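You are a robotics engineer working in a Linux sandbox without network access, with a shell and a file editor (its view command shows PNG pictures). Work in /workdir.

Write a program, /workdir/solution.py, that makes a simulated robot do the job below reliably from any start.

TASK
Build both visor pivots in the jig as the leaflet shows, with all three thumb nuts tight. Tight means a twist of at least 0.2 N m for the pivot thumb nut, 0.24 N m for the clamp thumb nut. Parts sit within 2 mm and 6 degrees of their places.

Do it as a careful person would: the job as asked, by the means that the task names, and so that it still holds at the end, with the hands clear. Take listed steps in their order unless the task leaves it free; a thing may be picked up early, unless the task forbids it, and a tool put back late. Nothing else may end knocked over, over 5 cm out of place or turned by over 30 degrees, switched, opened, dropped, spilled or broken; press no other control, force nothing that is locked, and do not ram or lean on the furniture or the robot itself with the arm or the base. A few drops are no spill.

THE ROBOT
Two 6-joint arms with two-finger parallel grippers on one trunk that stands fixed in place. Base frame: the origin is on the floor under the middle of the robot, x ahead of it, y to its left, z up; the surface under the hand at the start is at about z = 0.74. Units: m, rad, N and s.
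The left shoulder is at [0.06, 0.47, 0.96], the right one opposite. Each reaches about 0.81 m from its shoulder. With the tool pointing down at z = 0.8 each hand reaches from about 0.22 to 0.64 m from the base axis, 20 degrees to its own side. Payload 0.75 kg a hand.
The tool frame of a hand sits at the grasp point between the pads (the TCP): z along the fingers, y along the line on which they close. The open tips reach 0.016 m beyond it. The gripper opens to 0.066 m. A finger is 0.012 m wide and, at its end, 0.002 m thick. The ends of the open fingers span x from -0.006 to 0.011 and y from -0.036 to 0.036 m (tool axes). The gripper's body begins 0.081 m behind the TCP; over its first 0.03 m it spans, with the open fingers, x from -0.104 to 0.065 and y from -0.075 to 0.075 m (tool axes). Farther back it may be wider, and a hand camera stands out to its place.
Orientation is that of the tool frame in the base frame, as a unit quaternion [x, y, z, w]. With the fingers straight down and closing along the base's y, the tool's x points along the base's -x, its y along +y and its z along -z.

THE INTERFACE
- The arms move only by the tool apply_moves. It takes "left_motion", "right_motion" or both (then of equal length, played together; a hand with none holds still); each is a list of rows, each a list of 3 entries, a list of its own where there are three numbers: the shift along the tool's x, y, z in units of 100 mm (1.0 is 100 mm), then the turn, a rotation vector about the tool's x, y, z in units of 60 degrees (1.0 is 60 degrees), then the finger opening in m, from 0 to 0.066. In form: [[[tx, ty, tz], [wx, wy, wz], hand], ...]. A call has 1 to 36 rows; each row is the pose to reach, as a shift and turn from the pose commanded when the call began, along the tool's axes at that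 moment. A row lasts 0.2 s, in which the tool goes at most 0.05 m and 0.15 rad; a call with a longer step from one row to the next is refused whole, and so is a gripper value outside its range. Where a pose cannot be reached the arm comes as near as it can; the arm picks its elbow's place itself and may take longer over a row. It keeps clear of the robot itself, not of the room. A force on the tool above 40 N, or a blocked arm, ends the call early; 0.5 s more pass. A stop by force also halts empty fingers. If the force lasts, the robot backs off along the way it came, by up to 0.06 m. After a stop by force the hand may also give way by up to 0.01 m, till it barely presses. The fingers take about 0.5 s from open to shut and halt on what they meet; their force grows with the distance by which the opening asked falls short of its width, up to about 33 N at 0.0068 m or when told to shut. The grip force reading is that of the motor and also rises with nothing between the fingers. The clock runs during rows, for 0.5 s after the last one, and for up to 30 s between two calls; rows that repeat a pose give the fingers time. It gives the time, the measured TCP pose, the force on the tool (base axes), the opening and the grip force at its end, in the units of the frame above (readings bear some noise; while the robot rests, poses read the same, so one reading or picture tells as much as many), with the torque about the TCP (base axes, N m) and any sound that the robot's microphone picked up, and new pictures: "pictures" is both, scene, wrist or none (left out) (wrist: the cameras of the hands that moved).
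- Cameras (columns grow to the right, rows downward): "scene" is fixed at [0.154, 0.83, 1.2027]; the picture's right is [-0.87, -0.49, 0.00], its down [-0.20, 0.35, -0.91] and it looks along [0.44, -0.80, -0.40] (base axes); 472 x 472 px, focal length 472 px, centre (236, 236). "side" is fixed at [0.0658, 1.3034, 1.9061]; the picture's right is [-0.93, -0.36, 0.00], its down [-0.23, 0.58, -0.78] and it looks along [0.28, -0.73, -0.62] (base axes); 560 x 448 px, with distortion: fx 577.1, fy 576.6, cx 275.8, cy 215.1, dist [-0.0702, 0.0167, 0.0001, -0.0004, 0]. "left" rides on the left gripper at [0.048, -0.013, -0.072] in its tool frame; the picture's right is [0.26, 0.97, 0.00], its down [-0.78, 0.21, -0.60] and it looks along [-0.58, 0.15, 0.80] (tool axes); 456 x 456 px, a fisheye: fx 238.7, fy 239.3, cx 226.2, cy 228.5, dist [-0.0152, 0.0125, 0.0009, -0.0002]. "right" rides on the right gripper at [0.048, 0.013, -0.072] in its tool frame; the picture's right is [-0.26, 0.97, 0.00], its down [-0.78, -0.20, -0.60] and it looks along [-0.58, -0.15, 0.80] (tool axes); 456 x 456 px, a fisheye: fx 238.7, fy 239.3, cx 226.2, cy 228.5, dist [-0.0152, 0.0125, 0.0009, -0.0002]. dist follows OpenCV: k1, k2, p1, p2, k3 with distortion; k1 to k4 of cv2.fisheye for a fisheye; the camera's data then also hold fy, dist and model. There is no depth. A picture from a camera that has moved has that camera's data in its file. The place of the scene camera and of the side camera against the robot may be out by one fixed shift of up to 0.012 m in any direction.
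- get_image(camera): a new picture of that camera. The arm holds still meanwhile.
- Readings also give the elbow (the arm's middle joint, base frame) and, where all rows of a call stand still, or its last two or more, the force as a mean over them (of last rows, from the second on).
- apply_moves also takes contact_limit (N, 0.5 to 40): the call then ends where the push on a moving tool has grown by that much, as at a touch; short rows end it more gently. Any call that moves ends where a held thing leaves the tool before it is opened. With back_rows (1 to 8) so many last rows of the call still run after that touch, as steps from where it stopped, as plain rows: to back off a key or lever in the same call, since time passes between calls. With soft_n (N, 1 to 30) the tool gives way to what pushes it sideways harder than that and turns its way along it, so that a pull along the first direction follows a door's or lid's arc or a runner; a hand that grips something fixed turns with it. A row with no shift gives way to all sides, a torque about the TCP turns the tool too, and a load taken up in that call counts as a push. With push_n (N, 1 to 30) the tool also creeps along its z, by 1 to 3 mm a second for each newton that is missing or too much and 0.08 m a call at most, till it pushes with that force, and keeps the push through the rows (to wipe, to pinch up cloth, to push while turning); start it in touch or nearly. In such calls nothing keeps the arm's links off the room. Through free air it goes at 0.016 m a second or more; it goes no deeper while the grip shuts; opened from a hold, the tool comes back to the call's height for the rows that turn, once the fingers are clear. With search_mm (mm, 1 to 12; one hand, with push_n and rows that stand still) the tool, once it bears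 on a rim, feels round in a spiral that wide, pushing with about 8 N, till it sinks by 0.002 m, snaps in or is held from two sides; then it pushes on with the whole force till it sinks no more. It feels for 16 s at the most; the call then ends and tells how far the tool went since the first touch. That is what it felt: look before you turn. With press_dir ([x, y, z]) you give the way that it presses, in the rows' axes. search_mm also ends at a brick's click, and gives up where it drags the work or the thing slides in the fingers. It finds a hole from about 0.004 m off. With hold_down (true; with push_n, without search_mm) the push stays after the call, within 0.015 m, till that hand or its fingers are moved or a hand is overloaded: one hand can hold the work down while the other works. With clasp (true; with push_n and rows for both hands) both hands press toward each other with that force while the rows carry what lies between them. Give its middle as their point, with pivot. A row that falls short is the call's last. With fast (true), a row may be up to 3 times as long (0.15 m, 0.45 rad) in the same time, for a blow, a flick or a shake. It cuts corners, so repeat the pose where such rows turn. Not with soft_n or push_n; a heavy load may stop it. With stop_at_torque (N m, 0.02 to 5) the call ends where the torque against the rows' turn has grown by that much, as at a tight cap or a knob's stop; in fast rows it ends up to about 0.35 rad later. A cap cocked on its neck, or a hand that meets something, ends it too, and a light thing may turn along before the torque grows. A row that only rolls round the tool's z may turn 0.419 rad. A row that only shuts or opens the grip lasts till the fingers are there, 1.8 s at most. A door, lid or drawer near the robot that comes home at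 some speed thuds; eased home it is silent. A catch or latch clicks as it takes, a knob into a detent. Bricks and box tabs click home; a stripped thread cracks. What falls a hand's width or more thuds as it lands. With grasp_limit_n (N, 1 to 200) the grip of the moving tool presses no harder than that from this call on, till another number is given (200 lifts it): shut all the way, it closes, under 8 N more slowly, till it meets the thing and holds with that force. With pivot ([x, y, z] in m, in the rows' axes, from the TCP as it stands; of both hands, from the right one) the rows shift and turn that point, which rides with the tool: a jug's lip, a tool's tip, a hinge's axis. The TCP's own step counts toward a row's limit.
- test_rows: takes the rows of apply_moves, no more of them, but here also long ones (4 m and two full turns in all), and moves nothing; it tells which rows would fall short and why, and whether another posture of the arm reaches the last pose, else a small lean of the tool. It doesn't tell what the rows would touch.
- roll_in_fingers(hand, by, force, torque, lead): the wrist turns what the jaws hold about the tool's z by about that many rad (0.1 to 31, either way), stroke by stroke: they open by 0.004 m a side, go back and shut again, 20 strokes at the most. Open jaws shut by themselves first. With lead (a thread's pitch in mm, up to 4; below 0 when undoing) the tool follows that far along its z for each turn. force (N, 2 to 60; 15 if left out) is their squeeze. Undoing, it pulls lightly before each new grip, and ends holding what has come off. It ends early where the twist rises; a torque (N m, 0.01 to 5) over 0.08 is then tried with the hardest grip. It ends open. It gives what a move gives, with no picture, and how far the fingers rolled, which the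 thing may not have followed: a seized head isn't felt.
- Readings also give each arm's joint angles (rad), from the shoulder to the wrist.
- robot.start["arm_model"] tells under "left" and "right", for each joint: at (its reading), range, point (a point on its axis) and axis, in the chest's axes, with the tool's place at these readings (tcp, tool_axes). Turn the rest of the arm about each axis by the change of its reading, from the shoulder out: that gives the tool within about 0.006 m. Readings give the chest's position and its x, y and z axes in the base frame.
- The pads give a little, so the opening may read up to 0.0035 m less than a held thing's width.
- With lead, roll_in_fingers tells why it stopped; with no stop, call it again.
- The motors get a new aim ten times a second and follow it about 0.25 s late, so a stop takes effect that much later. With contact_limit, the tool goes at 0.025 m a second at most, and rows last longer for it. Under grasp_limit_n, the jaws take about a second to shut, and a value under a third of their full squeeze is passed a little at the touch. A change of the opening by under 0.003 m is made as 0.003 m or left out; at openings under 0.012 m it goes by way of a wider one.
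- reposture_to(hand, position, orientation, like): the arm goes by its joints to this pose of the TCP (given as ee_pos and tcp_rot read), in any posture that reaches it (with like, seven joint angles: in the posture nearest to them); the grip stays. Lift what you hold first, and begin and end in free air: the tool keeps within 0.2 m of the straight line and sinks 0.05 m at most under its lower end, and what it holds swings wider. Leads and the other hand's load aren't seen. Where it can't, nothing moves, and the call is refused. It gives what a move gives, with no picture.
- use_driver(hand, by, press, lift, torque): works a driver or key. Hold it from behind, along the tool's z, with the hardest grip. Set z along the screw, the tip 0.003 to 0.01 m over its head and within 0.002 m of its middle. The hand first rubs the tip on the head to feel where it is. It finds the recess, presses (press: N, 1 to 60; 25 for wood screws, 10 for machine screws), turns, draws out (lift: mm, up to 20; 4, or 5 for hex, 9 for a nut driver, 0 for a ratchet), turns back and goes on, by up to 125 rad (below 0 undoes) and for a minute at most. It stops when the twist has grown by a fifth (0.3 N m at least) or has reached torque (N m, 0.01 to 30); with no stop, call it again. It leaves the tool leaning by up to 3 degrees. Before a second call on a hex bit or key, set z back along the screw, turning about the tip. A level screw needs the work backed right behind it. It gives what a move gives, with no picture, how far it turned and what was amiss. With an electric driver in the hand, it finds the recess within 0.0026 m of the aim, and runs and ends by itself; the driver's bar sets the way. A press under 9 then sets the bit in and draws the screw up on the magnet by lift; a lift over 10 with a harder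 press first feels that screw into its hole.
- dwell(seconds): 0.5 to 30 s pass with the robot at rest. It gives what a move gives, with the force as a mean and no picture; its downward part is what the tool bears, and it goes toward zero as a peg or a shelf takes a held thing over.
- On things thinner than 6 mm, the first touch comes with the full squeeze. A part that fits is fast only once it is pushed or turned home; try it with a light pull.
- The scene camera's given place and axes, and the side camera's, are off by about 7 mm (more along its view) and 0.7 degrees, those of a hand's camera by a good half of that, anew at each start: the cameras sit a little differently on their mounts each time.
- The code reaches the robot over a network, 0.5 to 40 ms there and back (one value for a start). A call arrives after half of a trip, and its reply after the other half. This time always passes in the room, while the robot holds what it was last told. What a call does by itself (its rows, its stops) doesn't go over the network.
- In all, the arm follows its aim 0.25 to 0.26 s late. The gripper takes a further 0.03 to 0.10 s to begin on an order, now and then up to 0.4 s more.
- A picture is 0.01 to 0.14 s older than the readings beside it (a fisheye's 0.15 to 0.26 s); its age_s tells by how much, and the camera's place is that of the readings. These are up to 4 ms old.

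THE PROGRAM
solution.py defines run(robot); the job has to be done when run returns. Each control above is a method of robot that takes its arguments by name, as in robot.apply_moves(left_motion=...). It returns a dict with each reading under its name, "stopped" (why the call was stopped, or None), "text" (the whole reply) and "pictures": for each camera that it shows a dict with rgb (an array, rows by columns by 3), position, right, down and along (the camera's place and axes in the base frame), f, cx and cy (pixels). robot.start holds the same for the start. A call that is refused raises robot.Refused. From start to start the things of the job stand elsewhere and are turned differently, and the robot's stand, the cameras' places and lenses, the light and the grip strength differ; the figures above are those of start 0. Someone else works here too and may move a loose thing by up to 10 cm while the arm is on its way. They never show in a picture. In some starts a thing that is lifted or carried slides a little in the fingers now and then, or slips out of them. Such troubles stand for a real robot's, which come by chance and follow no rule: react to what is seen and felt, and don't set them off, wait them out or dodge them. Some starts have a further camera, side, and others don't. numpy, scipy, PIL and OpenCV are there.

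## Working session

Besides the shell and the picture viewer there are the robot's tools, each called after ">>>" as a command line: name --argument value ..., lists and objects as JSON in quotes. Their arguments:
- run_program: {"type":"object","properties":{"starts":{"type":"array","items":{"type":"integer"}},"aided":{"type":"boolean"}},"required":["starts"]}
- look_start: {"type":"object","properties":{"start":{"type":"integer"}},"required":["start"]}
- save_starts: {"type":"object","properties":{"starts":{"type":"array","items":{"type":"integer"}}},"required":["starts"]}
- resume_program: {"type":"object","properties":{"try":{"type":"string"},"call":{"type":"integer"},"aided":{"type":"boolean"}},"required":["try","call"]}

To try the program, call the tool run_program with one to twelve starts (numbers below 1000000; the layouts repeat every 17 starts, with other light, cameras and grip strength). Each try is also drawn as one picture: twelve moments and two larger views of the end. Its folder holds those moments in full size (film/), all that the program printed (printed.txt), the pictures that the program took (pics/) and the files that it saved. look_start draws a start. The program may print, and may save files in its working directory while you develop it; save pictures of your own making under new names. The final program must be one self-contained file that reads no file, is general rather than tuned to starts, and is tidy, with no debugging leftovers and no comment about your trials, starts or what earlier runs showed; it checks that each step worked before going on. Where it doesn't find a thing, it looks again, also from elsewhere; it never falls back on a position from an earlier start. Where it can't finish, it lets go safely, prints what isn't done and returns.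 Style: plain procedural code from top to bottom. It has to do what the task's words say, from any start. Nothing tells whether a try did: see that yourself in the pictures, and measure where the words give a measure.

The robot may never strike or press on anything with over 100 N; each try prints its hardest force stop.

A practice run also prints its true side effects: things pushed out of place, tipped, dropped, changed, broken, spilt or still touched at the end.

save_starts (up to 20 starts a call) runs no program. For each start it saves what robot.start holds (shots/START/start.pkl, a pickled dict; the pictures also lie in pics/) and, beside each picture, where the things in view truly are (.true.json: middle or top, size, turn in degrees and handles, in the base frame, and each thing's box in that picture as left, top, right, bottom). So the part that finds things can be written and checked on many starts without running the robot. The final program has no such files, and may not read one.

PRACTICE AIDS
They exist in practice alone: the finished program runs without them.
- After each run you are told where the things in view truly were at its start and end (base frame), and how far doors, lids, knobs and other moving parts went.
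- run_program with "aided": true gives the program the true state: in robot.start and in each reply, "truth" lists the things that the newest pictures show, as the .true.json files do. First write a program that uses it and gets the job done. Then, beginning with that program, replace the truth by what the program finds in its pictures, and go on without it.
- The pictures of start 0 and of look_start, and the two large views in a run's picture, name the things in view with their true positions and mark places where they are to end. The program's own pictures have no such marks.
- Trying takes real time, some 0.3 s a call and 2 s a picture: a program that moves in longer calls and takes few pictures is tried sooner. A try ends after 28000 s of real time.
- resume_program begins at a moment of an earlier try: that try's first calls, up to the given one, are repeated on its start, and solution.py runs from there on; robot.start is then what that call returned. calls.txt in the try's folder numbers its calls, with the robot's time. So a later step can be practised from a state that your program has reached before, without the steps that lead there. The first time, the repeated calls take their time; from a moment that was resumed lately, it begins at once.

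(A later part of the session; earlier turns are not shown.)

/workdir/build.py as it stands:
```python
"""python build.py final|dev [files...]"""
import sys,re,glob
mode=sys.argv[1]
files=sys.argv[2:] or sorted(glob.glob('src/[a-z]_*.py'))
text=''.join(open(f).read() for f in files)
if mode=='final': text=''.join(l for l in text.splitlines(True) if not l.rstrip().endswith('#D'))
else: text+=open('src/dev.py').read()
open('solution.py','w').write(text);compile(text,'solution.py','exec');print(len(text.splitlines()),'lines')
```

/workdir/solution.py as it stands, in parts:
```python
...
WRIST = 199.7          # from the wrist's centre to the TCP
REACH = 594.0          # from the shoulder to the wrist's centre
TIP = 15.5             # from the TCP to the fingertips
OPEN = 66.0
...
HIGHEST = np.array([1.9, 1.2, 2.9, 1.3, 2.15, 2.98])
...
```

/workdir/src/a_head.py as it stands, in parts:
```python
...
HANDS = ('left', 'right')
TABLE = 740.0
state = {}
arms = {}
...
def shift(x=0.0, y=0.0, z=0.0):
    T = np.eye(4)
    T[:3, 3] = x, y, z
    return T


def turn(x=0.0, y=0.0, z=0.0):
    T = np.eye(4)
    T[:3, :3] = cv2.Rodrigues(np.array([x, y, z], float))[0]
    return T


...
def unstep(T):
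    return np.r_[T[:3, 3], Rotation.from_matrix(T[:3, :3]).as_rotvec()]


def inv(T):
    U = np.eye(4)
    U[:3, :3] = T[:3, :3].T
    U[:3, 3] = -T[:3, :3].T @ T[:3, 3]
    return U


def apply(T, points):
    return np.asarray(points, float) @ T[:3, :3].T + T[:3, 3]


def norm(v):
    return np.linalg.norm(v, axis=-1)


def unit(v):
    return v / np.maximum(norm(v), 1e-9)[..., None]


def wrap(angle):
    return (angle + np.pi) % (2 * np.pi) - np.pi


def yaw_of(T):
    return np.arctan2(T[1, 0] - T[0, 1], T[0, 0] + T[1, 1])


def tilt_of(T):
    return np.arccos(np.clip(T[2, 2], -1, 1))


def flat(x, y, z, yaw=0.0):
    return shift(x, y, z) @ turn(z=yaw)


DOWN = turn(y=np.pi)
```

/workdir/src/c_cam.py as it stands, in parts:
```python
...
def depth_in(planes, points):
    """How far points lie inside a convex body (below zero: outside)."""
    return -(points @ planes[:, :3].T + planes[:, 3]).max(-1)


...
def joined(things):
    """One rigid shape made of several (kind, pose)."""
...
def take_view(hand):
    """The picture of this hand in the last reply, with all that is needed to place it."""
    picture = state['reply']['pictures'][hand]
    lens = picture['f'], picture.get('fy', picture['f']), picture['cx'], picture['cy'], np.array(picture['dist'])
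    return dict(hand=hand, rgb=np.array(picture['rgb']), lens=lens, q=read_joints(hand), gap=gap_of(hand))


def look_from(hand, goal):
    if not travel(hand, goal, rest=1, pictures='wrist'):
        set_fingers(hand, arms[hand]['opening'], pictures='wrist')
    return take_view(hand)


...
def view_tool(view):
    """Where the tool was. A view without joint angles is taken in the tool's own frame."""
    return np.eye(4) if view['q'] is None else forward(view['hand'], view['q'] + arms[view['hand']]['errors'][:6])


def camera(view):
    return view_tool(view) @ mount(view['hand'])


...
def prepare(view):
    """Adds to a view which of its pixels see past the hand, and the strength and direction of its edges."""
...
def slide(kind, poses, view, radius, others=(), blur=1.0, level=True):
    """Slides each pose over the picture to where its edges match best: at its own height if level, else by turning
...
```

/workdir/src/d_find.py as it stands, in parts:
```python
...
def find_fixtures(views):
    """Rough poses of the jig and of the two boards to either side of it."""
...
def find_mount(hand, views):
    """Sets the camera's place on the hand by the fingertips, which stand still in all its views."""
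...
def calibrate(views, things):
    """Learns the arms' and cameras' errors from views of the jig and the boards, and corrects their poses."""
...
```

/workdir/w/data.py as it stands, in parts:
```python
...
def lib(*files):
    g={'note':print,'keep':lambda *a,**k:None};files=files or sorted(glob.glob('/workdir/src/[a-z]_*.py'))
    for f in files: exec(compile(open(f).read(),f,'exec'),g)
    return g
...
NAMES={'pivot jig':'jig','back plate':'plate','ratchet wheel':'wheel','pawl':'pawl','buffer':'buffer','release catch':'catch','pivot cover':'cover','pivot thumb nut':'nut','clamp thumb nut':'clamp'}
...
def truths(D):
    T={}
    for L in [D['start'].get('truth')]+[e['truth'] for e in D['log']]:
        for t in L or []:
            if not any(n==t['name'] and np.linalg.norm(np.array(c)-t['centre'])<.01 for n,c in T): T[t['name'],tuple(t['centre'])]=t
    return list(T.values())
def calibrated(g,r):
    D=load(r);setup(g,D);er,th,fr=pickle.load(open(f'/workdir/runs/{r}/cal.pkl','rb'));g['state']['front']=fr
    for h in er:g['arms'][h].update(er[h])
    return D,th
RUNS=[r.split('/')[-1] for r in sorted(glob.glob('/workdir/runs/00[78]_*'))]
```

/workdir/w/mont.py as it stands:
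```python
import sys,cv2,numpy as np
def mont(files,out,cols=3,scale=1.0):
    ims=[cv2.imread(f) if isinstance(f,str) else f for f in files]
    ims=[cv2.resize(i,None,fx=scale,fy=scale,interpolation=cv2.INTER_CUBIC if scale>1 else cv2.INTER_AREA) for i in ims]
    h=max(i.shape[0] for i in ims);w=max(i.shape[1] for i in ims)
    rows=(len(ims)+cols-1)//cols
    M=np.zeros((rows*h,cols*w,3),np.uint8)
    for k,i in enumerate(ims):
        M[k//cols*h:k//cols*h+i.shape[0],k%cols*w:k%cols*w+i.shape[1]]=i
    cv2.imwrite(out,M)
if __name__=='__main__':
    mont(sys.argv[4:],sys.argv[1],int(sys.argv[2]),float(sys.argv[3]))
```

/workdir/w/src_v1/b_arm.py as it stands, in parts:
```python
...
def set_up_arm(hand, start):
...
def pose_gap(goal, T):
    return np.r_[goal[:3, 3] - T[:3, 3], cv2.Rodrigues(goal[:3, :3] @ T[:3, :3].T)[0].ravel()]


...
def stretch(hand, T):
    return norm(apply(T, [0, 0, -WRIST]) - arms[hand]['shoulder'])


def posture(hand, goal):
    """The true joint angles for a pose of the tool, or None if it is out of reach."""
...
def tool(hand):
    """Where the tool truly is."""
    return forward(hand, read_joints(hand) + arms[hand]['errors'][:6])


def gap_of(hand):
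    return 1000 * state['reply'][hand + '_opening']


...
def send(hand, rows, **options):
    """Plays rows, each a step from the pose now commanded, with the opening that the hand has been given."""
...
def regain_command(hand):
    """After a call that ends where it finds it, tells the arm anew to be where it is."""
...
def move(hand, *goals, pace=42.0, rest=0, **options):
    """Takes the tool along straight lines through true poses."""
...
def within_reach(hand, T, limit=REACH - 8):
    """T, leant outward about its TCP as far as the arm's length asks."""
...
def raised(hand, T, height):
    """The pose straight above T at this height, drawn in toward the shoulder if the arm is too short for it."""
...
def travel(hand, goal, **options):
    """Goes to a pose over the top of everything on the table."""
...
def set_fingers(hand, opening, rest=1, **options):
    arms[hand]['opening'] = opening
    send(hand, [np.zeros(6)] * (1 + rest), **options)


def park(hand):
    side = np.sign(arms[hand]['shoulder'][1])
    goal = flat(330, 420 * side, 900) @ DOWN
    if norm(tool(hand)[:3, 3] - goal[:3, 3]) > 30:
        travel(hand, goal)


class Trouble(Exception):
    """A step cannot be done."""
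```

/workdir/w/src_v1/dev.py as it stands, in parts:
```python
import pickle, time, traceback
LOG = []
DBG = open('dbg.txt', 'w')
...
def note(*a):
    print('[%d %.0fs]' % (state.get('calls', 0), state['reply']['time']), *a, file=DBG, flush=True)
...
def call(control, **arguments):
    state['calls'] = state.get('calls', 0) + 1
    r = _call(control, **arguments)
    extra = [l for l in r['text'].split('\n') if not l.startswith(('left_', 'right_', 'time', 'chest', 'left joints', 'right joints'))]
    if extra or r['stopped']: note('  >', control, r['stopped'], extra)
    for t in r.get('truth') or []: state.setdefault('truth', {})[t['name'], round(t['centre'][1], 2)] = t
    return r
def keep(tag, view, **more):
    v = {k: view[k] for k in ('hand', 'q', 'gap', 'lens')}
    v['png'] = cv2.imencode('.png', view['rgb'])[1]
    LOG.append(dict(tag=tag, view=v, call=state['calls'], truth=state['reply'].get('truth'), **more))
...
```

```bash
cd /workdir && sed -i '/^from scipy.optimize import least_squares$/d' src/a_head.py && cat > src/e_part.py <<'E'


# ---------------------------------------------------------------- loose parts

def middle_of(part):
    return apply(part['pose'], SHAPES[part['kind']]['middle'])


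def lowest(kind, T):
    return apply(T, SHAPES[kind]['corners'])[:, 2].min()


def level_at(point):
    on_board = any((abs(apply(inv(state['things'][hand]), point)[:2]) < (125, 120)).all() for hand in HANDS)
    return TABLE + 8 * on_board


def viewpoint(hand, point, distance, bearing, slant):
    """A pose from which the camera sees a point past the fingertips, looking by slant toward the bearing."""
    out = point - arms[hand]['shoulder']
    for lean in np.arange(0, 1.1, 0.06):
        for spin in (np.pi / 2, -np.pi / 2, np.pi) if point[0] > state['front'] + 270 else (0, np.pi / 2):
            T = shift(*point) @ turn(z=np.arctan2(out[1], out[0])) @ turn(y=-lean) \
                @ turn(slant * np.sin(bearing), -slant * np.cos(bearing)) @ turn(z=spin) @ DOWN \
                @ turn(y=0.2) @ shift(-36, 0, -distance)
            if stretch(hand, T) < REACH - 6 and T[2, 3] > TABLE + 68 and posture(hand, T) is not None:
                return T
    raise Trouble('the %s hand cannot look at %s' % (hand, point.round()))


def attitudes(kind, any_way):
    """The ways in which a part may be turned: flat, or else also leaning on an edge, on its side or upside down."""
    yaws = [0] if SHAPES[kind].get('round') else np.radians(np.arange(0, 360, 10))
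    if not any_way:
        return [turn(z=yaw) for yaw in yaws]
    if SHAPES[kind].get('round'):
        leans = [turn(z=a) @ turn(x=b) for a in np.radians(np.arange(0, 360, 30)) for b in (0.25, 0.5, 0.75)]
        return leans + [turn(z=a) @ turn(x=np.pi / 2) for a in np.radians(np.arange(0, 180, 15))]
    leans = [turn(y=0.3), turn(y=-0.3)]
    if SHAPES[kind]['size'] < 35:
        leans += [turn(x=a) for a in (0.6, -0.6, np.pi / 2)] + [turn(y=0.6), turn(y=-0.6)]
    if kind == 'catch':
        leans += [turn(x=-np.pi / 2), turn(x=np.pi) @ turn(y=-0.18)]
    return [turn(z=yaw) @ lean for yaw in yaws for lean in leans]


def guesses(kind, point, turns, views, radius):
    """The few poses near a point that match two views best."""
    middle, found = SHAPES[kind]['middle'], []
    eyes = [camera(view)[:3, 3] for view in views]
    starts = [shift(*point[:2], level_at(point) - lowest(kind, R @ shift(*-middle))) @ R @ shift(*-middle)
              for R in turns]
    for first, T in slide(kind, starts, views[0], radius, blur=1 + radius / 25)[:14]:
        second, U = slide(kind, [T], views[1], 18, blur=1.5)[0]
        a, b = (unit(apply(pose, middle) - eye) for pose, eye in zip((T, U), eyes))
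        along = np.linalg.lstsq(np.transpose([a, -b]), eyes[1] - eyes[0], rcond=None)[0]
        miss = norm(eyes[0] + a * along[0] - eyes[1] - b * along[1])
        found.append((first + second / (1 + (miss / 4) ** 2),
                      shift(*eyes[0] + a * along[0] - apply(T, middle)) @ T))
    return [T for _, T in sorted(found, key=lambda pair: -pair[0])[:5]]


def fit_flat(kind, T, views, level):
    start = flat(*T[:2, 3], level, yaw_of(T))
    return fit(kind, start, views, [6, 6, 0.5, 0.003, 0.003, 0.2 - 0.199 * SHAPES[kind].get('round', 0)])


def measure(kind, point, views, radius):
    """The pose of a part near a point, and whether it lies flat."""
    results = []
    for any_way in (False, True):
        spread = [6, 6, 6, 0.3, 0.3, 0.3 - 0.299 * SHAPES[kind].get('round', 0)]
        results += [fit(kind, T, views, spread, reaches=(4, 3, 2, 2, 1.5))
                    for T in guesses(kind, point, attitudes(kind, any_way), views, radius)]
        best = max(results, key=lambda r: r['score'])
        middle = apply(best['pose'], SHAPES[kind]['middle'])
        level = TABLE + 8 * (middle[2] - SHAPES[kind]['middle'][2] > TABLE + 4)
        lying = fit_flat(kind, best['pose'], views, level)
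        if tilt_of(best['pose']) < 0.03 + 1 / SHAPES[kind]['size'] and lying['score'] > max(0.6, best['score'] - 0.05):
            return dict(lying, flat=True)
    return dict(best, flat=False)


def examine(part):
    """Takes a close look at a loose part from two sides. Tells whether it is there."""
    point = middle_of(part)
    hand = min(HANDS, key=lambda h: norm(point - arms[h]['shoulder']))
    use(hand)
    arms[hand]['opening'] = OPEN
    views = [look_from(hand, viewpoint(hand, point, 70, bearing, 0.3)) for bearing in (1.3, -1.3)]
    result = measure(part['kind'], point, views, 30)
    for view in views:  #D
        keep('examine', view, kind=part['kind'], pose=result['pose'], point=point)  #D
    note('examine', part['kind'], show(result['pose']), result['flat'], round(result['score'], 2))  #D
    if result['score'] < 0.45:
        return False
    part.update(pose=result['pose'], flat=result['flat'])
    return True
E
cat > src/f_grip.py <<'E'


# ---------------------------------------------------------------- planning grips and resting places

# For each part: where along it the pads take it, how high over its foot the fingertips end, its width there.
GRIPS = dict(plate=(13.5, 3.0, 53.3), clamp=(0, 5.0, 31.5), pawl=(-2.5, 3.5, 11.8), buffer=(0, 3.2, 12.5),
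             catch=(12, 3.5, 12.0), wheel=(0, 3.3, 36.5), cover=(2, 2.8, 54.2), nut=(0, 3.8, 25.0))
CELL = 2.5
CORNER = np.array([150, -750])
TAKEN = 99


def use(hand):
    """Gets the other arm out of this hand's way."""
    park(HANDS[hand == 'left'])


def standing(skip=None):
    """All that stands on the table, as (kind, pose)."""
    jig = state['things']['jig']
    return [('board', state['things'][hand]) for hand in HANDS] + [('jig', jig)] * (skip != 'jig') \
        + [(kind, jig @ T) for kind, T in state['built'] if skip != 'jig'] \
        + [(part['kind'], part['pose']) for part in state['loose'] if part is not skip]


def hand_points(opening):
    """Points on the fingers and on the gripper's body."""
    blade = FINGER[0].reshape(2, 2, 2, 3)
    blade = np.array([blade[0] + (blade[1] - blade[0]) * k for k in (0, 0.07, 0.2, 0.4, 0.7, 1)])
    points = np.concatenate([(blade[:, 0] + (blade[:, 1] - blade[:, 0]) * k).reshape(-1, 3) for k in (0, 0.5, 1)])
    points = points + [0, opening / 2, 0]
    return np.r_[points, points * [1, -1, 1], [(x, y, -81) for x in (-104, 0, 65) for y in (-75, 0, 75)]]


def room(T, opening, things):
    """How near the hand comes to the table or to these things."""
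    points = apply(T, hand_points(opening))
    gaps = [points[:, 2].min() - TABLE]
    for kind, U in things:
        if norm(U[:2, 3] - T[:2, 3]) < 2 * SHAPES[kind]['size'] + 120:
            bodies = SHAPES[kind]['solids'] if kind == 'jig' else [SHAPES[kind]['hull']]
            gaps += [-depth_in(planes, apply(inv(U), points)).max() for planes in bodies]
    return min(gaps)


def grip_on(kind, spin, pitch=0.0, roll=0.0, x=None, back=0.0):
    """The tool's pose in the part's frame. Nuts are taken on the tool's axis, all else in the middle of the pads."""
    pad = 0.5 if kind in ('nut', 'clamp') and not pitch else 4.0
    return flat(GRIPS[kind][0] if x is None else x, 0, GRIPS[kind][1] + 2.5, spin) @ DOWN @ turn(y=pitch) \
        @ turn(x=roll) @ shift(-pad, 0, 2.5 - TIP - back)


def spins(kind):
    return np.radians(np.arange(0, 360, 15 if SHAPES[kind].get('round') else 180))


def reachable(hand, T, limit=REACH - 10):
    """Whether the hand gets to a pose and to the place above it, with some turn of the wrist to spare."""
    if max(stretch(hand, T), stretch(hand, T @ shift(z=-30))) > limit:
        return False
    q = posture(hand, T)
    return q is not None and abs(q[5]) < HIGHEST[5] - 0.2


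def free_opening(T, width, things):
    """The opening with which the hand best gets down to a grip, and the room that it then has."""
    openings = [min(OPEN, width + extra) for extra in (14, 10, 7)]
    return max(((o, min(2.5, room(T, o, things), (o - width) / 2 - 2.5)) for o in openings), key=lambda c: c[1])


def floor_plan(skip):
    """The height of the free surfaces over the table, and TAKEN elsewhere."""
    plan = np.zeros((260, 600), np.uint8)
    for kind, T in standing(skip):
        outline = cv2.convexHull(cells_of(apply(T, SHAPES[kind]['corners']))[:, ::-1].astype(np.int32))
        cv2.fillConvexPoly(plan, outline, 8 if kind == 'board' else TAKEN)
    return plan


def cells_of(points):
    return np.round((points[..., :2] - CORNER) / CELL).astype(int).clip(0, (259, 599))


def footprint(kind, margin):
    """Points that cover a part's outline, widened by a margin."""
    low, high = SHAPES[kind]['corners'].min(0) - margin, SHAPES[kind]['corners'].max(0) + margin
    xs, ys = (np.linspace(a, b, int((b - a) / 7) + 2) for a, b in zip(low[:2], high[:2]))
    points = np.array([(x, y, 0) for x in xs for y in ys])
    return points[norm(points) < high[0] + 1] if SHAPES[kind].get('round') else points


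def resting_places(part, takers):
    """Poses in which a part would lie flat and free where one of these hands reaches it from straight above."""
    kind, plan, front = part['kind'], floor_plan(part), state['front']
    sides = [state['things'][hand][1, 3] for hand in HANDS]
    grid = np.array([(x, y, 0) for x in np.arange(front + 30, front + 290, 8.0)
                     for y in np.arange(sides[1] - 100, sides[0] + 100, 8.0)])
    far = np.min([norm((grid - arms[hand]['shoulder'])[:, :2]) for hand in takers], 0)
    grid, places = grid[(far < REACH - 24) & (far > 290)], []
    for margin in (24, 15):
        for yaw in np.radians(np.arange(0, 360, 15)):
            U = turn(z=yaw) @ shift(-GRIPS[kind][0])
            points = grid[:, None] + apply(U, footprint(kind, margin))
            heights = plan[tuple(np.moveaxis(cells_of(points), -1, 0))]
            good = (np.ptp(heights, axis=1) == 0) & (heights[:, 0] < TAKEN) & (points[..., 0].min(1) > front)
            cost = norm(grid[:, :2] - middle_of(part)[:2]) + 300 * (margin < 20)
            places += [(cost[k], shift(*grid[k, :2], TABLE + heights[k, 0].item()) @ U) for k in np.flatnonzero(good)]
    return np.array([T for _, T in sorted(places, key=lambda pair: pair[0])]).reshape(-1, 4, 4)


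def rough_grips(part):
    """All ways to take a part as it lies, the plainest first: (tool in the part's frame, width)."""
    kind, found = part['kind'], []
    x, _, width = GRIPS[kind]
    places = [(spin, x, width, 0) for spin in spins(kind)]
    if kind in ('pawl', 'catch'):
        middle, length = SHAPES[kind]['middle'][0], np.ptp(SHAPES[kind]['corners'][:, 0])
        places += [(spin, middle + d, width, 0.1) for spin in spins(kind) for d in (-5, 5)]
        places += [(spin + np.pi / 2, middle, length, 0.5) for spin in spins(kind)]
    if kind in ('plate', 'cover'):
        places += [(spin, other, width, 0.2) for spin in spins(kind) for other in (-8, 26, 42)]
    for spin, x, width, cost in places:
        for pitch in np.radians(np.arange(-135, 225, 7.5)):
            for roll in [0] + [k * 3 / width for k in (-1, 1)]:
                G = grip_on(kind, spin, pitch, roll, x)
                lean = tilt_of(part['pose'] @ G @ DOWN)
                if lean < 0.9:
                    found.append((cost + lean + tilt_of(G @ DOWN) + abs(roll) * width / 8, G, width))
    return [(G, width) for _, G, width in sorted(found, key=lambda c: c[0])]


def plan_move(part, takers):
    """A way to take a part and lay it down flat for one of the takers: (hand, grip, opening, tool at the end)."""
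    things, grips = standing(part), rough_grips(part)
    nearest = sorted(HANDS, key=lambda h: norm(middle_of(part) - arms[h]['shoulder']))
    for goals in (resting_places(part, takers), resting_places(part, nearest[:1])):
        for needed in (2.0, 0.7):
            for hand in nearest:
                for G, width in grips:
                    if stretch(hand, part['pose'] @ G) > REACH - 10:
                        continue
                    opening, gap = free_opening(part['pose'] @ G, width, things)
                    if gap < needed:
                        G = G @ shift(z=-1.5)
                        opening, gap = free_opening(part['pose'] @ G, width, things)
                    if gap < needed or not reachable(hand, part['pose'] @ G):
                        continue
                    ends = goals @ righted(part['kind'], G)
                    far = norm((ends @ [0, 0, -WRIST, 1])[:, :3] - arms[hand]['shoulder'])
                    for T in ends[(far < REACH - 20) & (far > 300)][:200:5]:
                        if reachable(hand, T) and room(T, opening, things) > 1:
                            return hand, G, opening, T
    return None


def righted(kind, G):
    """The tool's pose to a resting place when it sets a part down as upright as the hand's lean allows."""
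    lean, pad = tilt_of(G @ DOWN), apply(G, [4, 0, TIP - 2.5])
    axis = unit(np.cross(G[:3, 2], [0, 0, -1]))
    U = shift(*pad) @ turn(*axis * max(0, lean - 0.8)) @ shift(*-pad)
    tips = apply(U @ G, hand_points(15))[:, 2].min()
    return shift(z=max(1 - lowest(kind, U), 2.2 - tips)) @ U @ G


# ---------------------------------------------------------------- taking and laying down

def settle_at(hand, goal, tolerance=1.2, **options):
    """Moves to a pose, and once more if it has come to rest off it."""
    move(hand, goal, pace=14, rest=1, **options)
    gap = pose_gap(goal, tool(hand))
    note('   arrive', gap * [1, 1, 1, 1e3, 1e3, 1e3])  #D
    if abs(gap[:3]).max() > tolerance:
        move(hand, goal, rest=1, **options)
        note('   again ', pose_gap(goal, tool(hand)) * [1, 1, 1, 1e3, 1e3, 1e3])  #D


def in_hand(hand, view, slack=1.0):
    """Fits the held part to a view of the fingers. Tells whether it is still there."""
    hold, view = arms[hand]['holds'], dict(prepare(view), q=None)
    kind, expected = hold['kind'], hold['pose']
    spread = np.array([2, 1, 0.5, 0.01, 0.03, 0.02]) * slack
    if SHAPES[kind].get('round'):
        expected = expected @ turn(z=-yaw_of(DOWN @ expected))
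        spread[5] = 0.001
    starts = [expected, slide(kind, [expected], view, 12)[0][1]]
    result = max((fit(kind, T, [view], spread, prior=expected) for T in starts), key=lambda r: r['score'])
    note('   in hand', kind, unstep(inv(expected) @ result['pose']) * [1, 1, 1, 1e3, 1e3, 1e3],  #D
         round(result['score'], 2), round(result['seen'], 2), 'gap %.1f' % gap_of(hand))  #D
    hold['pose'] = result['pose']
    return result['score'] > 0.35


def take(hand, part, G, opening):
    """Picks a part up with the grip G. Tells whether the hand has it."""
    kind = part['kind']
    use(hand)
    arms[hand]['opening'] = opening
    view = look_from(hand, part['pose'] @ G @ shift(z=-30))
    start = slide(kind, [part['pose']], view, 16)[0][1]
    result = fit(kind, start, [view], [4, 4, 0.4, 0.004, 0.004, 0.05 - 0.049 * SHAPES[kind].get('round', 0)])
    keep('hover', view, kind=kind, pose=result['pose'])  #D
    note('take', hand, kind, unstep(inv(part['pose']) @ result['pose']) * [1, 1, 1, 1e3, 1e3, 1e3],  #D
         round(result['score'], 2))  #D
    if result['score'] < 0.4:
        return False
    part['pose'] = result['pose']
    settle_at(hand, part['pose'] @ G)
    set_fingers(hand, 0, pictures='wrist')
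    held = inv(tool(hand)) @ part['pose']
    held[1, 3] -= apply(held, [apply(G, [4, 0, TIP - 2.5])[0], 0, 5])[1]
    arms[hand]['holds'] = dict(kind=kind, pose=held, gap=gap_of(hand))
    view = take_view(hand)
    gripped = gap_of(hand) > 4 and in_hand(hand, view)
    keep('closed', view, kind=kind, held=arms[hand]['holds']['pose'])  #D
    if not gripped:
        let_go(hand, opening)
        return False
    state['loose'] = [other for other in state['loose'] if other is not part]
    back_off(hand, 30)
    return True


def back_off(hand, distance):
    """Draws the hand straight back from the pose now commanded."""
    count = int(distance / 12) + 1
    send(hand, [np.array([0, 0, -distance * k / count, 0, 0, 0]) for k in range(1, count + 1)])
    arms[hand]['command'] = None


def let_go(hand, opening):
    set_fingers(hand, min(OPEN, opening))
    arms[hand]['holds'] = None
    back_off(hand, 32)


def lay_aside(part, takers):
    """Lays a part down flat and free, if it can be where one of the takers reaches it."""
    plan = plan_move(part, takers)
    if plan is None:
        raise Trouble('there is no way to take the %s' % part['kind'])
    hand, G, opening, end = plan
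    note('lay aside', hand, part['kind'], 'grip', show(G @ DOWN), 'to', show(end @ DOWN))  #D
    if take(hand, part, G, opening):
        travel(hand, end @ shift(z=-30))
        move(hand, end, pace=14, rest=1)
        state['loose'].append(part)
        part['pose'] = tool(hand) @ arms[hand]['holds']['pose']
        let_go(hand, opening)
E
cat > src/g_work.py <<'E'


# ---------------------------------------------------------------- the jig and what goes on it

# For each part: its place on the back plate (plate and clamp nut: on the jig), how far it sinks along its pin,
# and the direction from which the pads close on it there (None: any).
PLACES = dict(plate=((54, 0, 16), 6.0, 0), clamp=((0, 0, 23.5), 19.5, None), pawl=((47, 16, 7.5), 7.6, 0),
              buffer=((32, 2, 7.5), 7.6, np.pi / 2), catch=((30, -16, 7.5), 7.6, 0), wheel=((0, 0, 7.5), 9.1, 0),
              cover=((0, 0, 17.3), 19.0, 0), nut=((0, 0, 24.8), 11.5, None))
STEPS = [(kind, side) for kind in PLACES for side in (0, 1) if (kind, side) != ('clamp', 1)]


def place_of(kind, side):
    """A part's pose on the jig."""
    if kind in ('plate', 'clamp'):
        return turn(z=side * np.pi) @ shift(*PLACES[kind][0])
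    plates = [T for other, T in state['built'] if other == 'plate' and (T[0, 3] < 0) == side]
    return (plates + [place_of('plate', side)])[0] @ shift(*PLACES[kind][0])


def fitting_point(kind, side):
    return apply(place_of(kind, side), [GRIPS[kind][0], 0, 0])


def fitters(kind, side):
    """The hands that reach a part's place from straight above."""
    point = apply(state['things']['jig'], fitting_point(kind, side))
    return [hand for hand in HANDS if norm((point - arms[hand]['shoulder'])[:2]) < REACH - 17]


def see_work(view, radius=14):
    """Fits the jig, with what is built on it, to a view. Tells whether it was there."""
    hold = arms[view['hand']]['holds']
    others = [(hold['kind'], view_tool(view) @ hold['pose'])] if hold else []
    SHAPES['work'] = joined([('jig', np.eye(4))] + state['built'])
    jig = state['things']['jig']
    jig = flat(*jig[:2, 3], TABLE, yaw_of(jig))
    starts = [jig @ turn(z=a) for a in np.arange(-(radius // 10), radius // 10 + 1) * 0.02]
    start = slide('work', starts, view, radius, others, blur=1 + radius / 20)[0][1]
    result = fit('work', start, [view], [5, 5, 1, 0.005, 0.005, 0.05], others, reaches=(4, 2, 1.5, 1.5))
    note('   work', unstep(inv(state['things']['jig']) @ result['pose']) * [1, 1, 1, 1e3, 1e3, 1e3],  #D
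         round(result['score'], 2), round(result['seen'], 2))  #D
    if result['score'] > 0.35:
        state['things']['jig'] = result['pose']
    return result['score'] > 0.35


def better_place():
    """Where to draw the jig so that the hands reach all places on it, as a path of shifts; None if it is fine."""
    jig, plan, front = state['things']['jig'], floor_plan('jig'), state['front']
    points = apply(jig, [fitting_point(*job) for job in STEPS])
    cover = apply(jig, footprint('jig', 3))
    left_side = int(jig[1, 0] < 0)
    own = [int(side != left_side or kind == 'clamp') for kind, side in STEPS]

    def blocked_by(d):
        return (plan[tuple(cells_of(cover + d).T)] > 0).sum()

    options = []
    for d in [np.array([x, y, 0]) for x in range(-260, 1, 10) for y in range(-200, 201, 10)]:
        far = np.array([norm((points + d - arms[hand]['shoulder'])[:, :2]) for hand in HANDS])
        overhang = max(0, front + 5 - cover[:, 0].min() - d[0])
        if far.min(0).max() < REACH - (30 if d.any() else 19) and overhang < 55:
            passed_over = (far[own, range(len(own))] > REACH - (25 if d.any() else 19)).sum()
            options.append((norm(d) + 25 * passed_over + 4 * overhang + 60 * d.any(), d))
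    for _, d in sorted(options, key=lambda pair: pair[0]):
        if not d.any():
            return None
        for bend in (d * [0.5, 0, 0], d * [1, 0, 0], d * [0.2, 0, 0]):
            if all(blocked_by(a + (b - a) * k) <= blocked_by(0 * d) * (k < 1) for a, b in ((0 * d, bend), (bend, d))
                   for k in np.linspace(0.1, 1, 10)):
                return [bend, d]
    raise Trouble('there is no room to draw the jig within reach')


def draw_jig(path):
    """Takes the jig by its middle stud and slides it."""
    stud = apply(state['things']['jig'], [0, 0, 30])
    ends = [stud, stud + path[-1]]
    hand = min(HANDS, key=lambda h: max(norm(end - arms[h]['shoulder']) for end in ends))
    out = stud - arms[hand]['shoulder']
    use(hand)
    for lean in np.arange(0, 1.0, 0.04):
        G = turn(z=np.arctan2(out[1], out[0]) + np.pi) @ DOWN @ turn(y=-lean) @ shift(-4, 0, 5 - TIP)
        G = G if G[:2, 2] @ out[:2] >= 0 else G @ shift(4, 0, TIP - 5) @ turn(y=2 * lean) @ shift(-4, 0, 5 - TIP)
        if all(reachable(hand, shift(*stud + d) @ G, REACH - 16) for d in [0] + path):
            break
    arms[hand]['opening'] = 30
    view = look_from(hand, shift(*stud) @ G @ shift(z=-45))
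    keep('stud', view)  #D
    if not see_work(view, 25):
        return
    stud = apply(state['things']['jig'], [0, 0, 30])
    note('draw', hand, stud, path, lean)  #D
    settle_at(hand, shift(*stud) @ G, 2.0)
    set_fingers(hand, 0)
    if gap_of(hand) > 3:
        start = tool(hand)
        move(hand, *[shift(*d) @ start for d in path], pace=12, rest=1)
        short = (shift(*path[-1]) @ start - tool(hand))[:3, 3]
        note('   short', short, gap_of(hand))  #D
        if norm(short) > 6:
            move(hand, shift(*(path[-1] + 0.8 * short) * [1, 1, 0]) @ start, pace=8, rest=1)
        regain_command(hand)
        note('   drawn', (tool(hand) - start)[:3, 3], gap_of(hand))  #D
        state['things']['jig'] = shift(*(tool(hand) - start)[:2, 3]) @ state['things']['jig']
    let_go(hand, 30)
    view = look_from(hand, viewpoint(hand, apply(state['things']['jig'], [0, 0, 16]), 110, 0, 0))
    keep('drawn', view)  #D
    see_work(view, 60)


def plan_fitting(part, side):
    """A grip with which a hand can both take a part and fit it: (hand, grip, opening, pose on the jig), or None."""
    kind, things, found = part['kind'], standing(part), []
    closing = PLACES[kind][2]
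    for hand in fitters(kind, side) * part['flat']:
        for spin in spins(kind):
            G = grip_on(kind, spin)
            opening, gap = free_opening(part['pose'] @ G, GRIPS[kind][2], things)
            if gap < 2 or not reachable(hand, part['pose'] @ G):
                continue
            ways = spins(kind)[::3] if closing is None else [closing, closing + np.pi]
            for way in ways if SHAPES[kind].get('round') else [spin]:
                end = state['things']['jig'] @ place_of(kind, side) @ grip_on(kind, way)
                if reachable(hand, end, REACH - 6):
                    cost = sum(abs(posture(hand, T)[5]) for T in (part['pose'] @ G, end)) - gap * 4
                    found.append((cost, hand, G, opening, way))
    return min(found, key=lambda c: c[0])[1:] if found else None


def aim(hand, kind, side, way, height):
    """The tool's pose that holds the part this high over its place."""
    held = arms[hand]['holds']['pose']
    goal = state['things']['jig'] @ place_of(kind, side) @ shift(z=height)
    if SHAPES[kind].get('round'):
        goal = goal @ turn(z=way - yaw_of(inv(held) @ DOWN))
    return goal @ inv(held)


def error_of(hand, kind, side):
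    """The held part's pose to its place."""
    return inv(state['things']['jig'] @ place_of(kind, side)) @ tool(hand) @ arms[hand]['holds']['pose']


def fit_part(hand, kind, side, way):
    sink = PLACES[kind][1]
    top = 28.8 if kind == 'wheel' else sink
    for height in (top + 14, top + 3):
        goal = aim(hand, kind, side, way, height)
        if height > top + 5:
            view = look_from(hand, goal)
        else:
            move(hand, goal, pace=6, rest=1, pictures='wrist')
            view = take_view(hand)
        in_hand(hand, view)
        see_work(view)
        keep('over', view, kind=kind, held=arms[hand]['holds']['pose'], jig=state['things']['jig'],  #D
             built=list(state['built']))  #D
        note('   error', unstep(error_of(hand, kind, side)) * [1, 1, 1, 1e3, 1e3, 1e3])  #D
    move(hand, aim(hand, kind, side, way, sink + 0.5), pace=4, rest=1)
    note('   error', unstep(error_of(hand, kind, side)) * [1, 1, 1, 1e3, 1e3, 1e3])  #D
    send(hand, [np.zeros(6)] * 6, push_n=8, search_mm=3, pictures='wrist')
    note('   pushed', unstep(error_of(hand, kind, side)) * [1, 1, 1, 1e3, 1e3, 1e3])  #D
    view = take_view(hand)
    in_hand(hand, view, 3)
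    see_work(view)
    keep('pushed', view, kind=kind, held=arms[hand]['holds']['pose'], jig=state['things']['jig'],  #D
         built=list(state['built']))  #D
    note('   error', unstep(error_of(hand, kind, side)) * [1, 1, 1, 1e3, 1e3, 1e3])  #D
    if kind in ('nut', 'clamp'):
        for _ in range(6):
            reply = call('roll_in_fingers', hand=hand, by=31, force=15, torque=0.35, lead=1.25)
            arms[hand].update(command=None, opening=gap_of(hand))
            note('   rolled', unstep(error_of(hand, kind, side)) * [1, 1, 1, 1e3, 1e3, 1e3])  #D
            if error_of(hand, kind, side)[2, 3] < 1 or 'twist' in reply['text']:
                break
    let_go(hand, GRIPS[kind][2] + 5)
    state['built'].append((kind, place_of(kind, side)))
    arms[hand]['opening'] = OPEN
    view = look_from(hand, raised(hand, tool(hand) @ shift(-20, 0, 0), 850))
    see_work(view)
    keep('after', view, kind=kind, jig=state['things']['jig'], built=list(state['built']))  #D
    report(kind, side)  #D


def do_step(kind, side):
    for _ in range(5):
        place = apply(state['things']['jig'], fitting_point(kind, side))
        other = apply(state['things']['jig'], fitting_point(kind, 1 - side))
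        part = min((p for p in state['loose'] if p['kind'] == kind),
                   key=lambda p: (other - place)[1] * middle_of(p)[1])
        if not examine(part):
            raise Trouble('lost')
        plan = plan_fitting(part, side)
        if plan is None:
            lay_aside(part, fitters(kind, side))
        elif take(plan[0], part, *plan[1:3]):
            return fit_part(plan[0], kind, side, plan[3])
    raise Trouble('tries')


def survey():
    views = []
    for hand, side in zip(HANDS, (1, -1)):
        use(hand)
        own = [look_from(hand, within_reach(hand, shift(x, y, 900) @ DOWN))
               for k, y in enumerate((530, 320, 110) if side > 0 else (-430, -230, -30))
               for x in (330, 500)[::1 - k % 2 * 2]]
        find_mount(hand, own)
        views += own
    return views


def jig_views(hand, jig):
    use(hand)
    centre, views = apply(jig, [0, 0, 16]), []
    out = centre - arms[hand]['shoulder']
    for spin, lean, roll, distance in ((0, 0, 0, 130), (-1.2, 0.5, 0.3, 100), (-2.4, 0.3, -0.3, 140),
                                       (0, 0.7, 0, 80), (1.2, 0.5, -0.35, 100), (2.4, 0.3, 0.3, 140)):
        for more in np.arange(0, 1, 0.05):
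            T = shift(*centre) @ turn(z=np.arctan2(out[1], out[0])) @ turn(y=-lean - more) @ turn(x=roll) \
                @ turn(z=spin) @ DOWN @ shift(-10, 0, -distance)
            if reachable(hand, T, REACH - 4):
                views.append(look_from(hand, T))
                break
    return views


def run(robot):
    state.update(robot=robot, reply=robot.start, built=[], loose=[])
    for hand in HANDS:
        set_up_arm(hand, robot.start)
    views = survey()
    for view in views:  #D
        keep('survey', view)  #D
    things = state['things'] = find_fixtures(views)
    close = jig_views('right', things['jig']) + jig_views('left', things['jig'])
    for view in close:  #D
        keep('jig', view)  #D
    calibrate(views + close, things)
    state['loose'] = true_parts()
    for _ in range(3):
        path = better_place()
        if path is None:
            break
        draw_jig(path)
    for kind, side in STEPS[:LAST]:
        do_step(kind, side)
    for hand in HANDS:
        park(hand)
LAST = 15
E
python - <<'E'
p='/workdir/src/dev.py';s=open(p).read()
s=s.replace("state.setdefault('truth', {})[t['name'], round(t['centre'][1], 2)] = t","TRUTH[t['name'], round(t['centre'][1], 2)] = t")
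s=s.replace("LOG = []","LOG = []; TRUTH = {}")
s+='''NAMES={'back plate':'plate','ratchet wheel':'wheel','pawl':'pawl','buffer':'buffer','release catch':'catch','pivot cover':'cover','pivot thumb nut':'nut','clamp thumb nut':'clamp'}
OFF=dict(plate=8,cover=18,pawl=-13.3,catch=20)
def show(T): return np.r_[T[:3,3],np.degrees(yaw_of(T)),np.degrees(tilt_of(T))]
def true_pose(t): return flat(t['centre'][0]*1e3,t['centre'][1]*1e3,t['foot_top_z'][0]*1e3,np.radians(t['yaw']))@shift(-OFF.get(NAMES.get(t['name']),0))
def true_parts():
    J=[true_pose(t) for t in TRUTH.values() if t['name']=='pivot jig'][0];d=state['things']['jig'][:3,3]-J[:3,3];out=[]
    for t in list(TRUTH.values())[::-1]:
        if t['name'] in NAMES and not any(p['kind']==NAMES[t['name']] and norm(p['pose'][:3,3]-true_pose(t)[:3,3])<110 for p in out):
            out.append(dict(kind=NAMES[t['name']],pose=shift(*d)@true_pose(t),flat=True))
    return out
def report(kind,side):
    L=state['reply'].get('truth') or [];J=[t for t in L if t['name']=='pivot jig']
    if not J: return
    J=true_pose(J[0])
    if abs(wrap(yaw_of(J)-yaw_of(state['things']['jig'])))>1.5: J=J@turn(z=np.pi)
    c=[(unstep(inv(J@place_of(kind,side))@true_pose(t))*[1,1,1,57.3,57.3,57.3],t['tilt']) for t in L if NAMES.get(t['name'])==kind]
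    if c: note('TRUE',kind,side,*min(c,key=lambda d:norm(d[0][:3])))
'''
open(p,'w').write(s)
E
cat > w/t_plan.py <<'E'
import sys,time;sys.path.insert(0,'w')
from data import *
import os;os.chdir('/tmp')
g=lib(*sorted(glob.glob('/workdir/src/[a-z]_*.py')),'/workdir/src/dev.py');G=type('G',(),g);g['note']=lambda *a:None
for r in sys.argv[1:] or RUNS:
    D,th=calibrated(g,r);G.state.update(things=th,built=[]);G.TRUTH.clear()
    for t in truths(D):G.TRUTH[t['name'],round(t['centre'][1],2)]=t
    G.state['loose']=G.true_parts();t0=time.time()
    try:p=G.better_place()
    except Exception as e: print(r,e);continue
    print(r,'front',G.state['front'],G.show(th['jig']),p,'%.1f'%(time.time()-t0))
    if p: th['jig']=G.shift(*p[-1])@th['jig']
    o=[]
    for kind,side in G.STEPS:
        place=G.apply(th['jig'],G.fitting_point(kind,side));other=G.apply(th['jig'],G.fitting_point(kind,1-side))
        part=min((p for p in G.state['loose'] if p['kind']==kind),key=lambda p:(other-place)[1]*G.middle_of(p)[1]);s=kind[:3]+':'
        for k in range(3):
            pl=G.plan_fitting(part,side)
            if pl: s+=pl[0][0].upper();break
            t0=time.time();pl=G.plan_move(part,G.fitters(kind,side))
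            if not pl: s+='NONE';break
            s+=pl[0][0]+'%d'%np.degrees(G.tilt_of(pl[1]@G.DOWN))+('(%ds)'%(time.time()-t0) if time.time()-t0>3 else '');T=pl[3]@G.inv(pl[1]);part['pose']=G.flat(*T[:2,3],G.level_at(T[:3,3]),G.yaw_of(T))
        o.append(s);G.state['loose']=[p for p in G.state['loose'] if p is not part]
    print('    ',*o)
E
export OMP_NUM_THREADS=1 OPENBLAS_NUM_THREADS=1; python w/t_plan.py
```

```text
007_start0 front 282.5 [509.5  -6.9 740.  156.1   0. ] [array([-65.,  -0.,   0.]), array([-130,  -60,    0])] 0.2
     pla:L pla:R cla:R paw:l7L paw:r7R buf:L buf:R cat:L cat:R whe:l30R whe:R cov:l0l37R cov:r0R nut:l22R nut:R
007_start1 front 235.0 [474.9 -46.3 740.  134.6   0. ] [array([-35.,   0.,   0.]), array([-70,   0,   0])] 0.0
     pla:L pla:R cla:R paw:L paw:R buf:L buf:R cat:L cat:R whe:L whe:R cov:l0L cov:R nut:l14L nut:R
008_start19 front 232.5 [484.  205.3 740.   23.8   0. ] None 0.0
     pla:L pla:r0L cla:r5L paw:L paw:r0L buf:L buf:r0L cat:L cat:r0L whe:l0L whe:r0L cov:L cov:r7L nut:l7L nut:r0L
008_start20 front 235.0 [548.7  -5.4 740.    0.6   0. ] [array([-80.,   0.,   0.]), array([-160,  120,    0])] 0.1
     pla:L pla:r0L cla:r0L paw:L paw:r0L buf:L buf:r0L cat:r0L cat:NONE whe:L whe:r0L cov:L cov:r0L nut:L nut:r0L
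008_start21 front 292.5 [517.6  36.9 740.  167.2   0. ] [array([-65.,   0.,   0.]), array([-130,  100,    0])] 0.2
     pla:L pla:NONE cla:r0L paw:L paw:r0L buf:L buf:r0L cat:NONE cat:r0L whe:L whe:r0L cov:NONE cov:r0L nut:L nut:r0L
008_start22 front 235.0 [535.  -34.  740.   95.6   0. ] [array([-65.,   0.,   0.]), array([-130,   10,    0])] 0.0
     pla:L pla:R cla:R paw:L paw:R buf:L buf:R cat:L cat:NONE whe:NONE whe:R cov:L cov:R nut:L nut:R
008_start24 front 237.5 [459.1 113.  740.  149.5   0. ] [array([-90,   0,   0]), array([-90,  10,   0])] 0.2
     pla:L pla:r0L cla:r0L paw:L paw:r0L buf:L buf:r0L cat:l0L cat:r0L whe:L whe:r0L cov:L cov:r0r0l0 nut:L nut:r0L
008_start25 front 292.5 [513.5  -0.1 740.   90.    0. ] [array([-55.,  -0.,   0.]), array([-110,  -30,    0])] 0.0
     pla:L pla:R cla:R paw:NONE paw:R buf:l7L buf:R cat:L cat:R whe:L whe:R cov:NONE cov:R nut:L nut:R
008_start26 front 242.5 [457.4 125.4 740.   55.1   0. ] [array([-40.,  -0.,   0.]), array([-80, -60,   0])] 0.0
     pla:L pla:R cla:r0L paw:L paw:r0R buf:NONE buf:R cat:NONE cat:R whe:L whe:R cov:NONE cov:R nut:NONE nut:R
008_start27 front 242.5 [421.6  70.  740.  175.6   0. ] [array([-15.,   0.,   0.]), array([-30,  60,   0])] 0.0
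     pla:L pla:r0L cla:r29L paw:r0L paw:l0L buf:L buf:r0L cat:L cat:r0L whe:L whe:r0L cov:NONE cov:r0L nut:L nut:r6L
008_start29 front 245.0 [ 424.3 -135.9  740.   174.3    0. ] [array([-5., -0.,  0.]), array([-10, -10,   0])] 0.0
     pla:l0R pla:R cla:R paw:R paw:l0R buf:l0R buf:R cat:l0R cat:R whe:l0R whe:R cov:l0R cov:R nut:l0R nut:R
008_start30 front 282.5 [422.   93.1 740.  158.1   0. ] [array([0., 0., 0.]), array([ 0, 90,  0])] 0.0
     pla:L pla:r0L cla:r0L paw:L paw:r0L buf:L buf:r0L cat:l0l0l0 cat:r0L whe:L whe:r0L cov:NONE cov:r0L nut:L nut:r0L
008_start31 front 245.0 [477.4 122.7 740.  119.4   0. ] [array([-30.,   0.,   0.]), array([-60,  50,   0])] 0.1
     pla:L pla:r0L cla:r0L paw:L paw:r0L buf:L buf:r0L cat:l0L cat:r0L whe:L whe:r0L cov:L cov:r0L nut:L nut:r0L
008_start32 front 235.0 [487.4  27.3 740.    4.4   0. ] [array([-50.,   0.,   0.]), array([-100,   80,    0])] 0.0
     pla:L pla:r0L cla:r0L paw:L paw:r0L buf:L buf:r0L cat:r0L cat:L whe:L whe:r0L cov:NONE cov:r0L nut:L nut:r0L
```

```bash
cd /workdir && sed -i 's/^LAST = 15/LAST = 7/' src/g_work.py && python build.py dev
```

```text
1409 lines
```

>>> run_program --starts '[1,22]' --aided true

```text
start 1: the program ran to its end; ended at 101 s after 36 calls; force stops 0; side effects: none; picture: runs/009_start1/film.png
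truly, at the start (base frame, m): pivot jig middle [0.476, -0.048, 0.761], turned 134.0 degrees; back plate middle [0.371, 0.209, 0.766], turned 89.0 degrees; ratchet wheel middle [0.295, 0.154, 0.744], turned 95.0 degrees; pawl middle [0.455, 0.374, 0.752], turned -73.0 degrees; buffer middle [0.293, 0.338, 0.744], turned 39.0 degrees; release catch middle [0.496, 0.191, 0.756], turned 96.0 degrees; pivot cover middle [0.586, 0.359, 0.75], turned -83.0 degrees; back plate middle [0.354, -0.375, 0.766], turned 42.0 degrees; ratchet wheel middle [0.325, -0.274, 0.752], turned -3.0 degrees; pawl middle [0.441, -0.355, 0.752], turned -95.0 degrees; buffer middle [0.552, -0.422, 0.752], turned -33.0 degrees; release catch middle [0.304, -0.215, 0.748], turned -103.0 degrees; pivot cover middle [0.515, -0.304, 0.752], turned -93.0 degrees; pivot thumb nut middle [0.583, 0.125, 0.745], turned 44.0 degrees; pivot thumb nut middle [0.374, -0.289, 0.753], turned -162.0 degrees; clamp thumb nut middle [0.471, -0.426, 0.756], turned 46.0 degrees
truly, at the end (base frame, m): pivot jig middle [0.476, -0.048, 0.761], turned 134.0 degrees; back plate middle [0.371, 0.209, 0.766], turned 89.0 degrees; ratchet wheel middle [0.295, 0.154, 0.744], turned 95.0 degrees; pawl middle [0.455, 0.374, 0.752], turned -73.0 degrees; buffer middle [0.293, 0.338, 0.744], turned 39.0 degrees; release catch middle [0.496, 0.191, 0.756], turned 96.0 degrees; pivot cover middle [0.586, 0.359, 0.75], turned -83.0 degrees; back plate middle [0.354, -0.375, 0.766], turned 42.0 degrees; ratchet wheel middle [0.325, -0.274, 0.752], turned -3.0 degrees; pawl middle [0.441, -0.355, 0.752], turned -95.0 degrees; buffer middle [0.552, -0.422, 0.752], turned -33.0 degrees; release catch middle [0.304, -0.215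, 0.748], turned -103.0 degrees; pivot cover middle [0.515, -0.304, 0.752], turned -93.0 degrees; pivot thumb nut middle [0.583, 0.125, 0.745], turned 44.0 degrees; pivot thumb nut middle [0.374, -0.289, 0.753], turned -162.0 degrees; clamp thumb nut middle [0.471, -0.426, 0.756], turned 46.0 degrees
Traceback (most recent call last):
  File "solution.py", line 274, in travel
    return move(hand, *[T for T in way if posture(hand, T) is not None], goal, **options)
  File "solution.py", line 237, in move
    raise Trouble('the %s hand cannot reach %s' % (hand, goal[:3, 3].round()))
<run_path>.Trouble: the right hand cannot reach [442. -81. 799.]

start 22: the program ran to its end; ended at 90 s after 33 calls; force stops 0; side effects: none; picture: runs/009_start22/film.png
truly, at the start (base frame, m): pivot jig middle [0.531, -0.032, 0.761], turned -84.0 degrees; back plate middle [0.325, 0.203, 0.766], turned -144.0 degrees; ratchet wheel middle [0.494, 0.369, 0.752], turned 128.0 degrees; pawl middle [0.42, 0.235, 0.752], turned 109.0 degrees; buffer middle [0.322, 0.328, 0.752], turned 171.0 degrees; release catch middle [0.498, 0.286, 0.756], turned 74.0 degrees; pivot cover middle [0.549, 0.169, 0.752], turned -139.0 degrees; back plate middle [0.365, -0.305, 0.766], turned -88.0 degrees; ratchet wheel middle [0.445, -0.28, 0.752], turned -90.0 degrees; pawl middle [0.561, -0.391, 0.752], turned -54.0 degrees; buffer middle [0.3, -0.391, 0.744], turned -99.0 degrees; release catch middle [0.389, -0.484, 0.753], turned -19.0 degrees; pivot cover middle [0.52, -0.305, 0.752], turned -92.0 degrees; pivot thumb nut middle [0.353, 0.388, 0.745], turned -111.0 degrees; pivot thumb nut middle [0.382, -0.394, 0.753], turned 99.0 degrees; clamp thumb nut middle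 [0.304, -0.295, 0.753], turned 9.0 degrees
truly, at the end (base frame, m): pivot jig middle [0.531, -0.032, 0.761], turned -84.0 degrees; back plate middle [0.325, 0.203, 0.766], turned -144.0 degrees; ratchet wheel middle [0.494, 0.369, 0.752], turned 128.0 degrees; pawl middle [0.42, 0.235, 0.752], turned 109.0 degrees; buffer middle [0.322, 0.328, 0.752], turned 171.0 degrees; release catch middle [0.498, 0.286, 0.756], turned 74.0 degrees; pivot cover middle [0.549, 0.169, 0.752], turned -139.0 degrees; back plate middle [0.365, -0.305, 0.766], turned -88.0 degrees; ratchet wheel middle [0.445, -0.28, 0.752], turned -90.0 degrees; pawl middle [0.561, -0.391, 0.752], turned -54.0 degrees; buffer middle [0.3, -0.391, 0.744], turned -99.0 degrees; release catch middle [0.389, -0.484, 0.753], turned -19.0 degrees; pivot cover middle [0.52, -0.305, 0.752], turned -92.0 degrees; pivot thumb nut middle [0.353, 0.388, 0.745], turned -111.0 degrees; pivot thumb nut middle [0.382, -0.394, 0.753], turned 99.0 degrees; clamp thumb nut middle [0.304, -0.295, 0.753], turned 9.0 degrees
Traceback (most recent call last):
  File "solution.py", line 274, in travel
    return move(hand, *[T for T in way if posture(hand, T) is not None], goal, **options)
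  File "solution.py", line 237, in move
    raise Trouble('the %s hand cannot reach %s' % (hand, goal[:3, 3].round()))
<run_path>.Trouble: the right hand cannot reach [500. -68. 799.]
```

```bash
cd /workdir && python - <<'E'
p='src/g_work.py';s=open(p).read()
a=s.index("        G = turn(z=np.arctan2(out[1], out[0]) + np.pi)");b=s.index("        if all(reachable(hand, shift(*stud + d)")
s=s[:a]+"        G = turn(z=np.arctan2(out[1], out[0])) @ turn(y=-lean) @ DOWN @ shift(-4, 0, 5 - TIP)\n"+s[b:]
open(p,'w').write(s)
E
python build.py dev
```

```text
1408 lines
```

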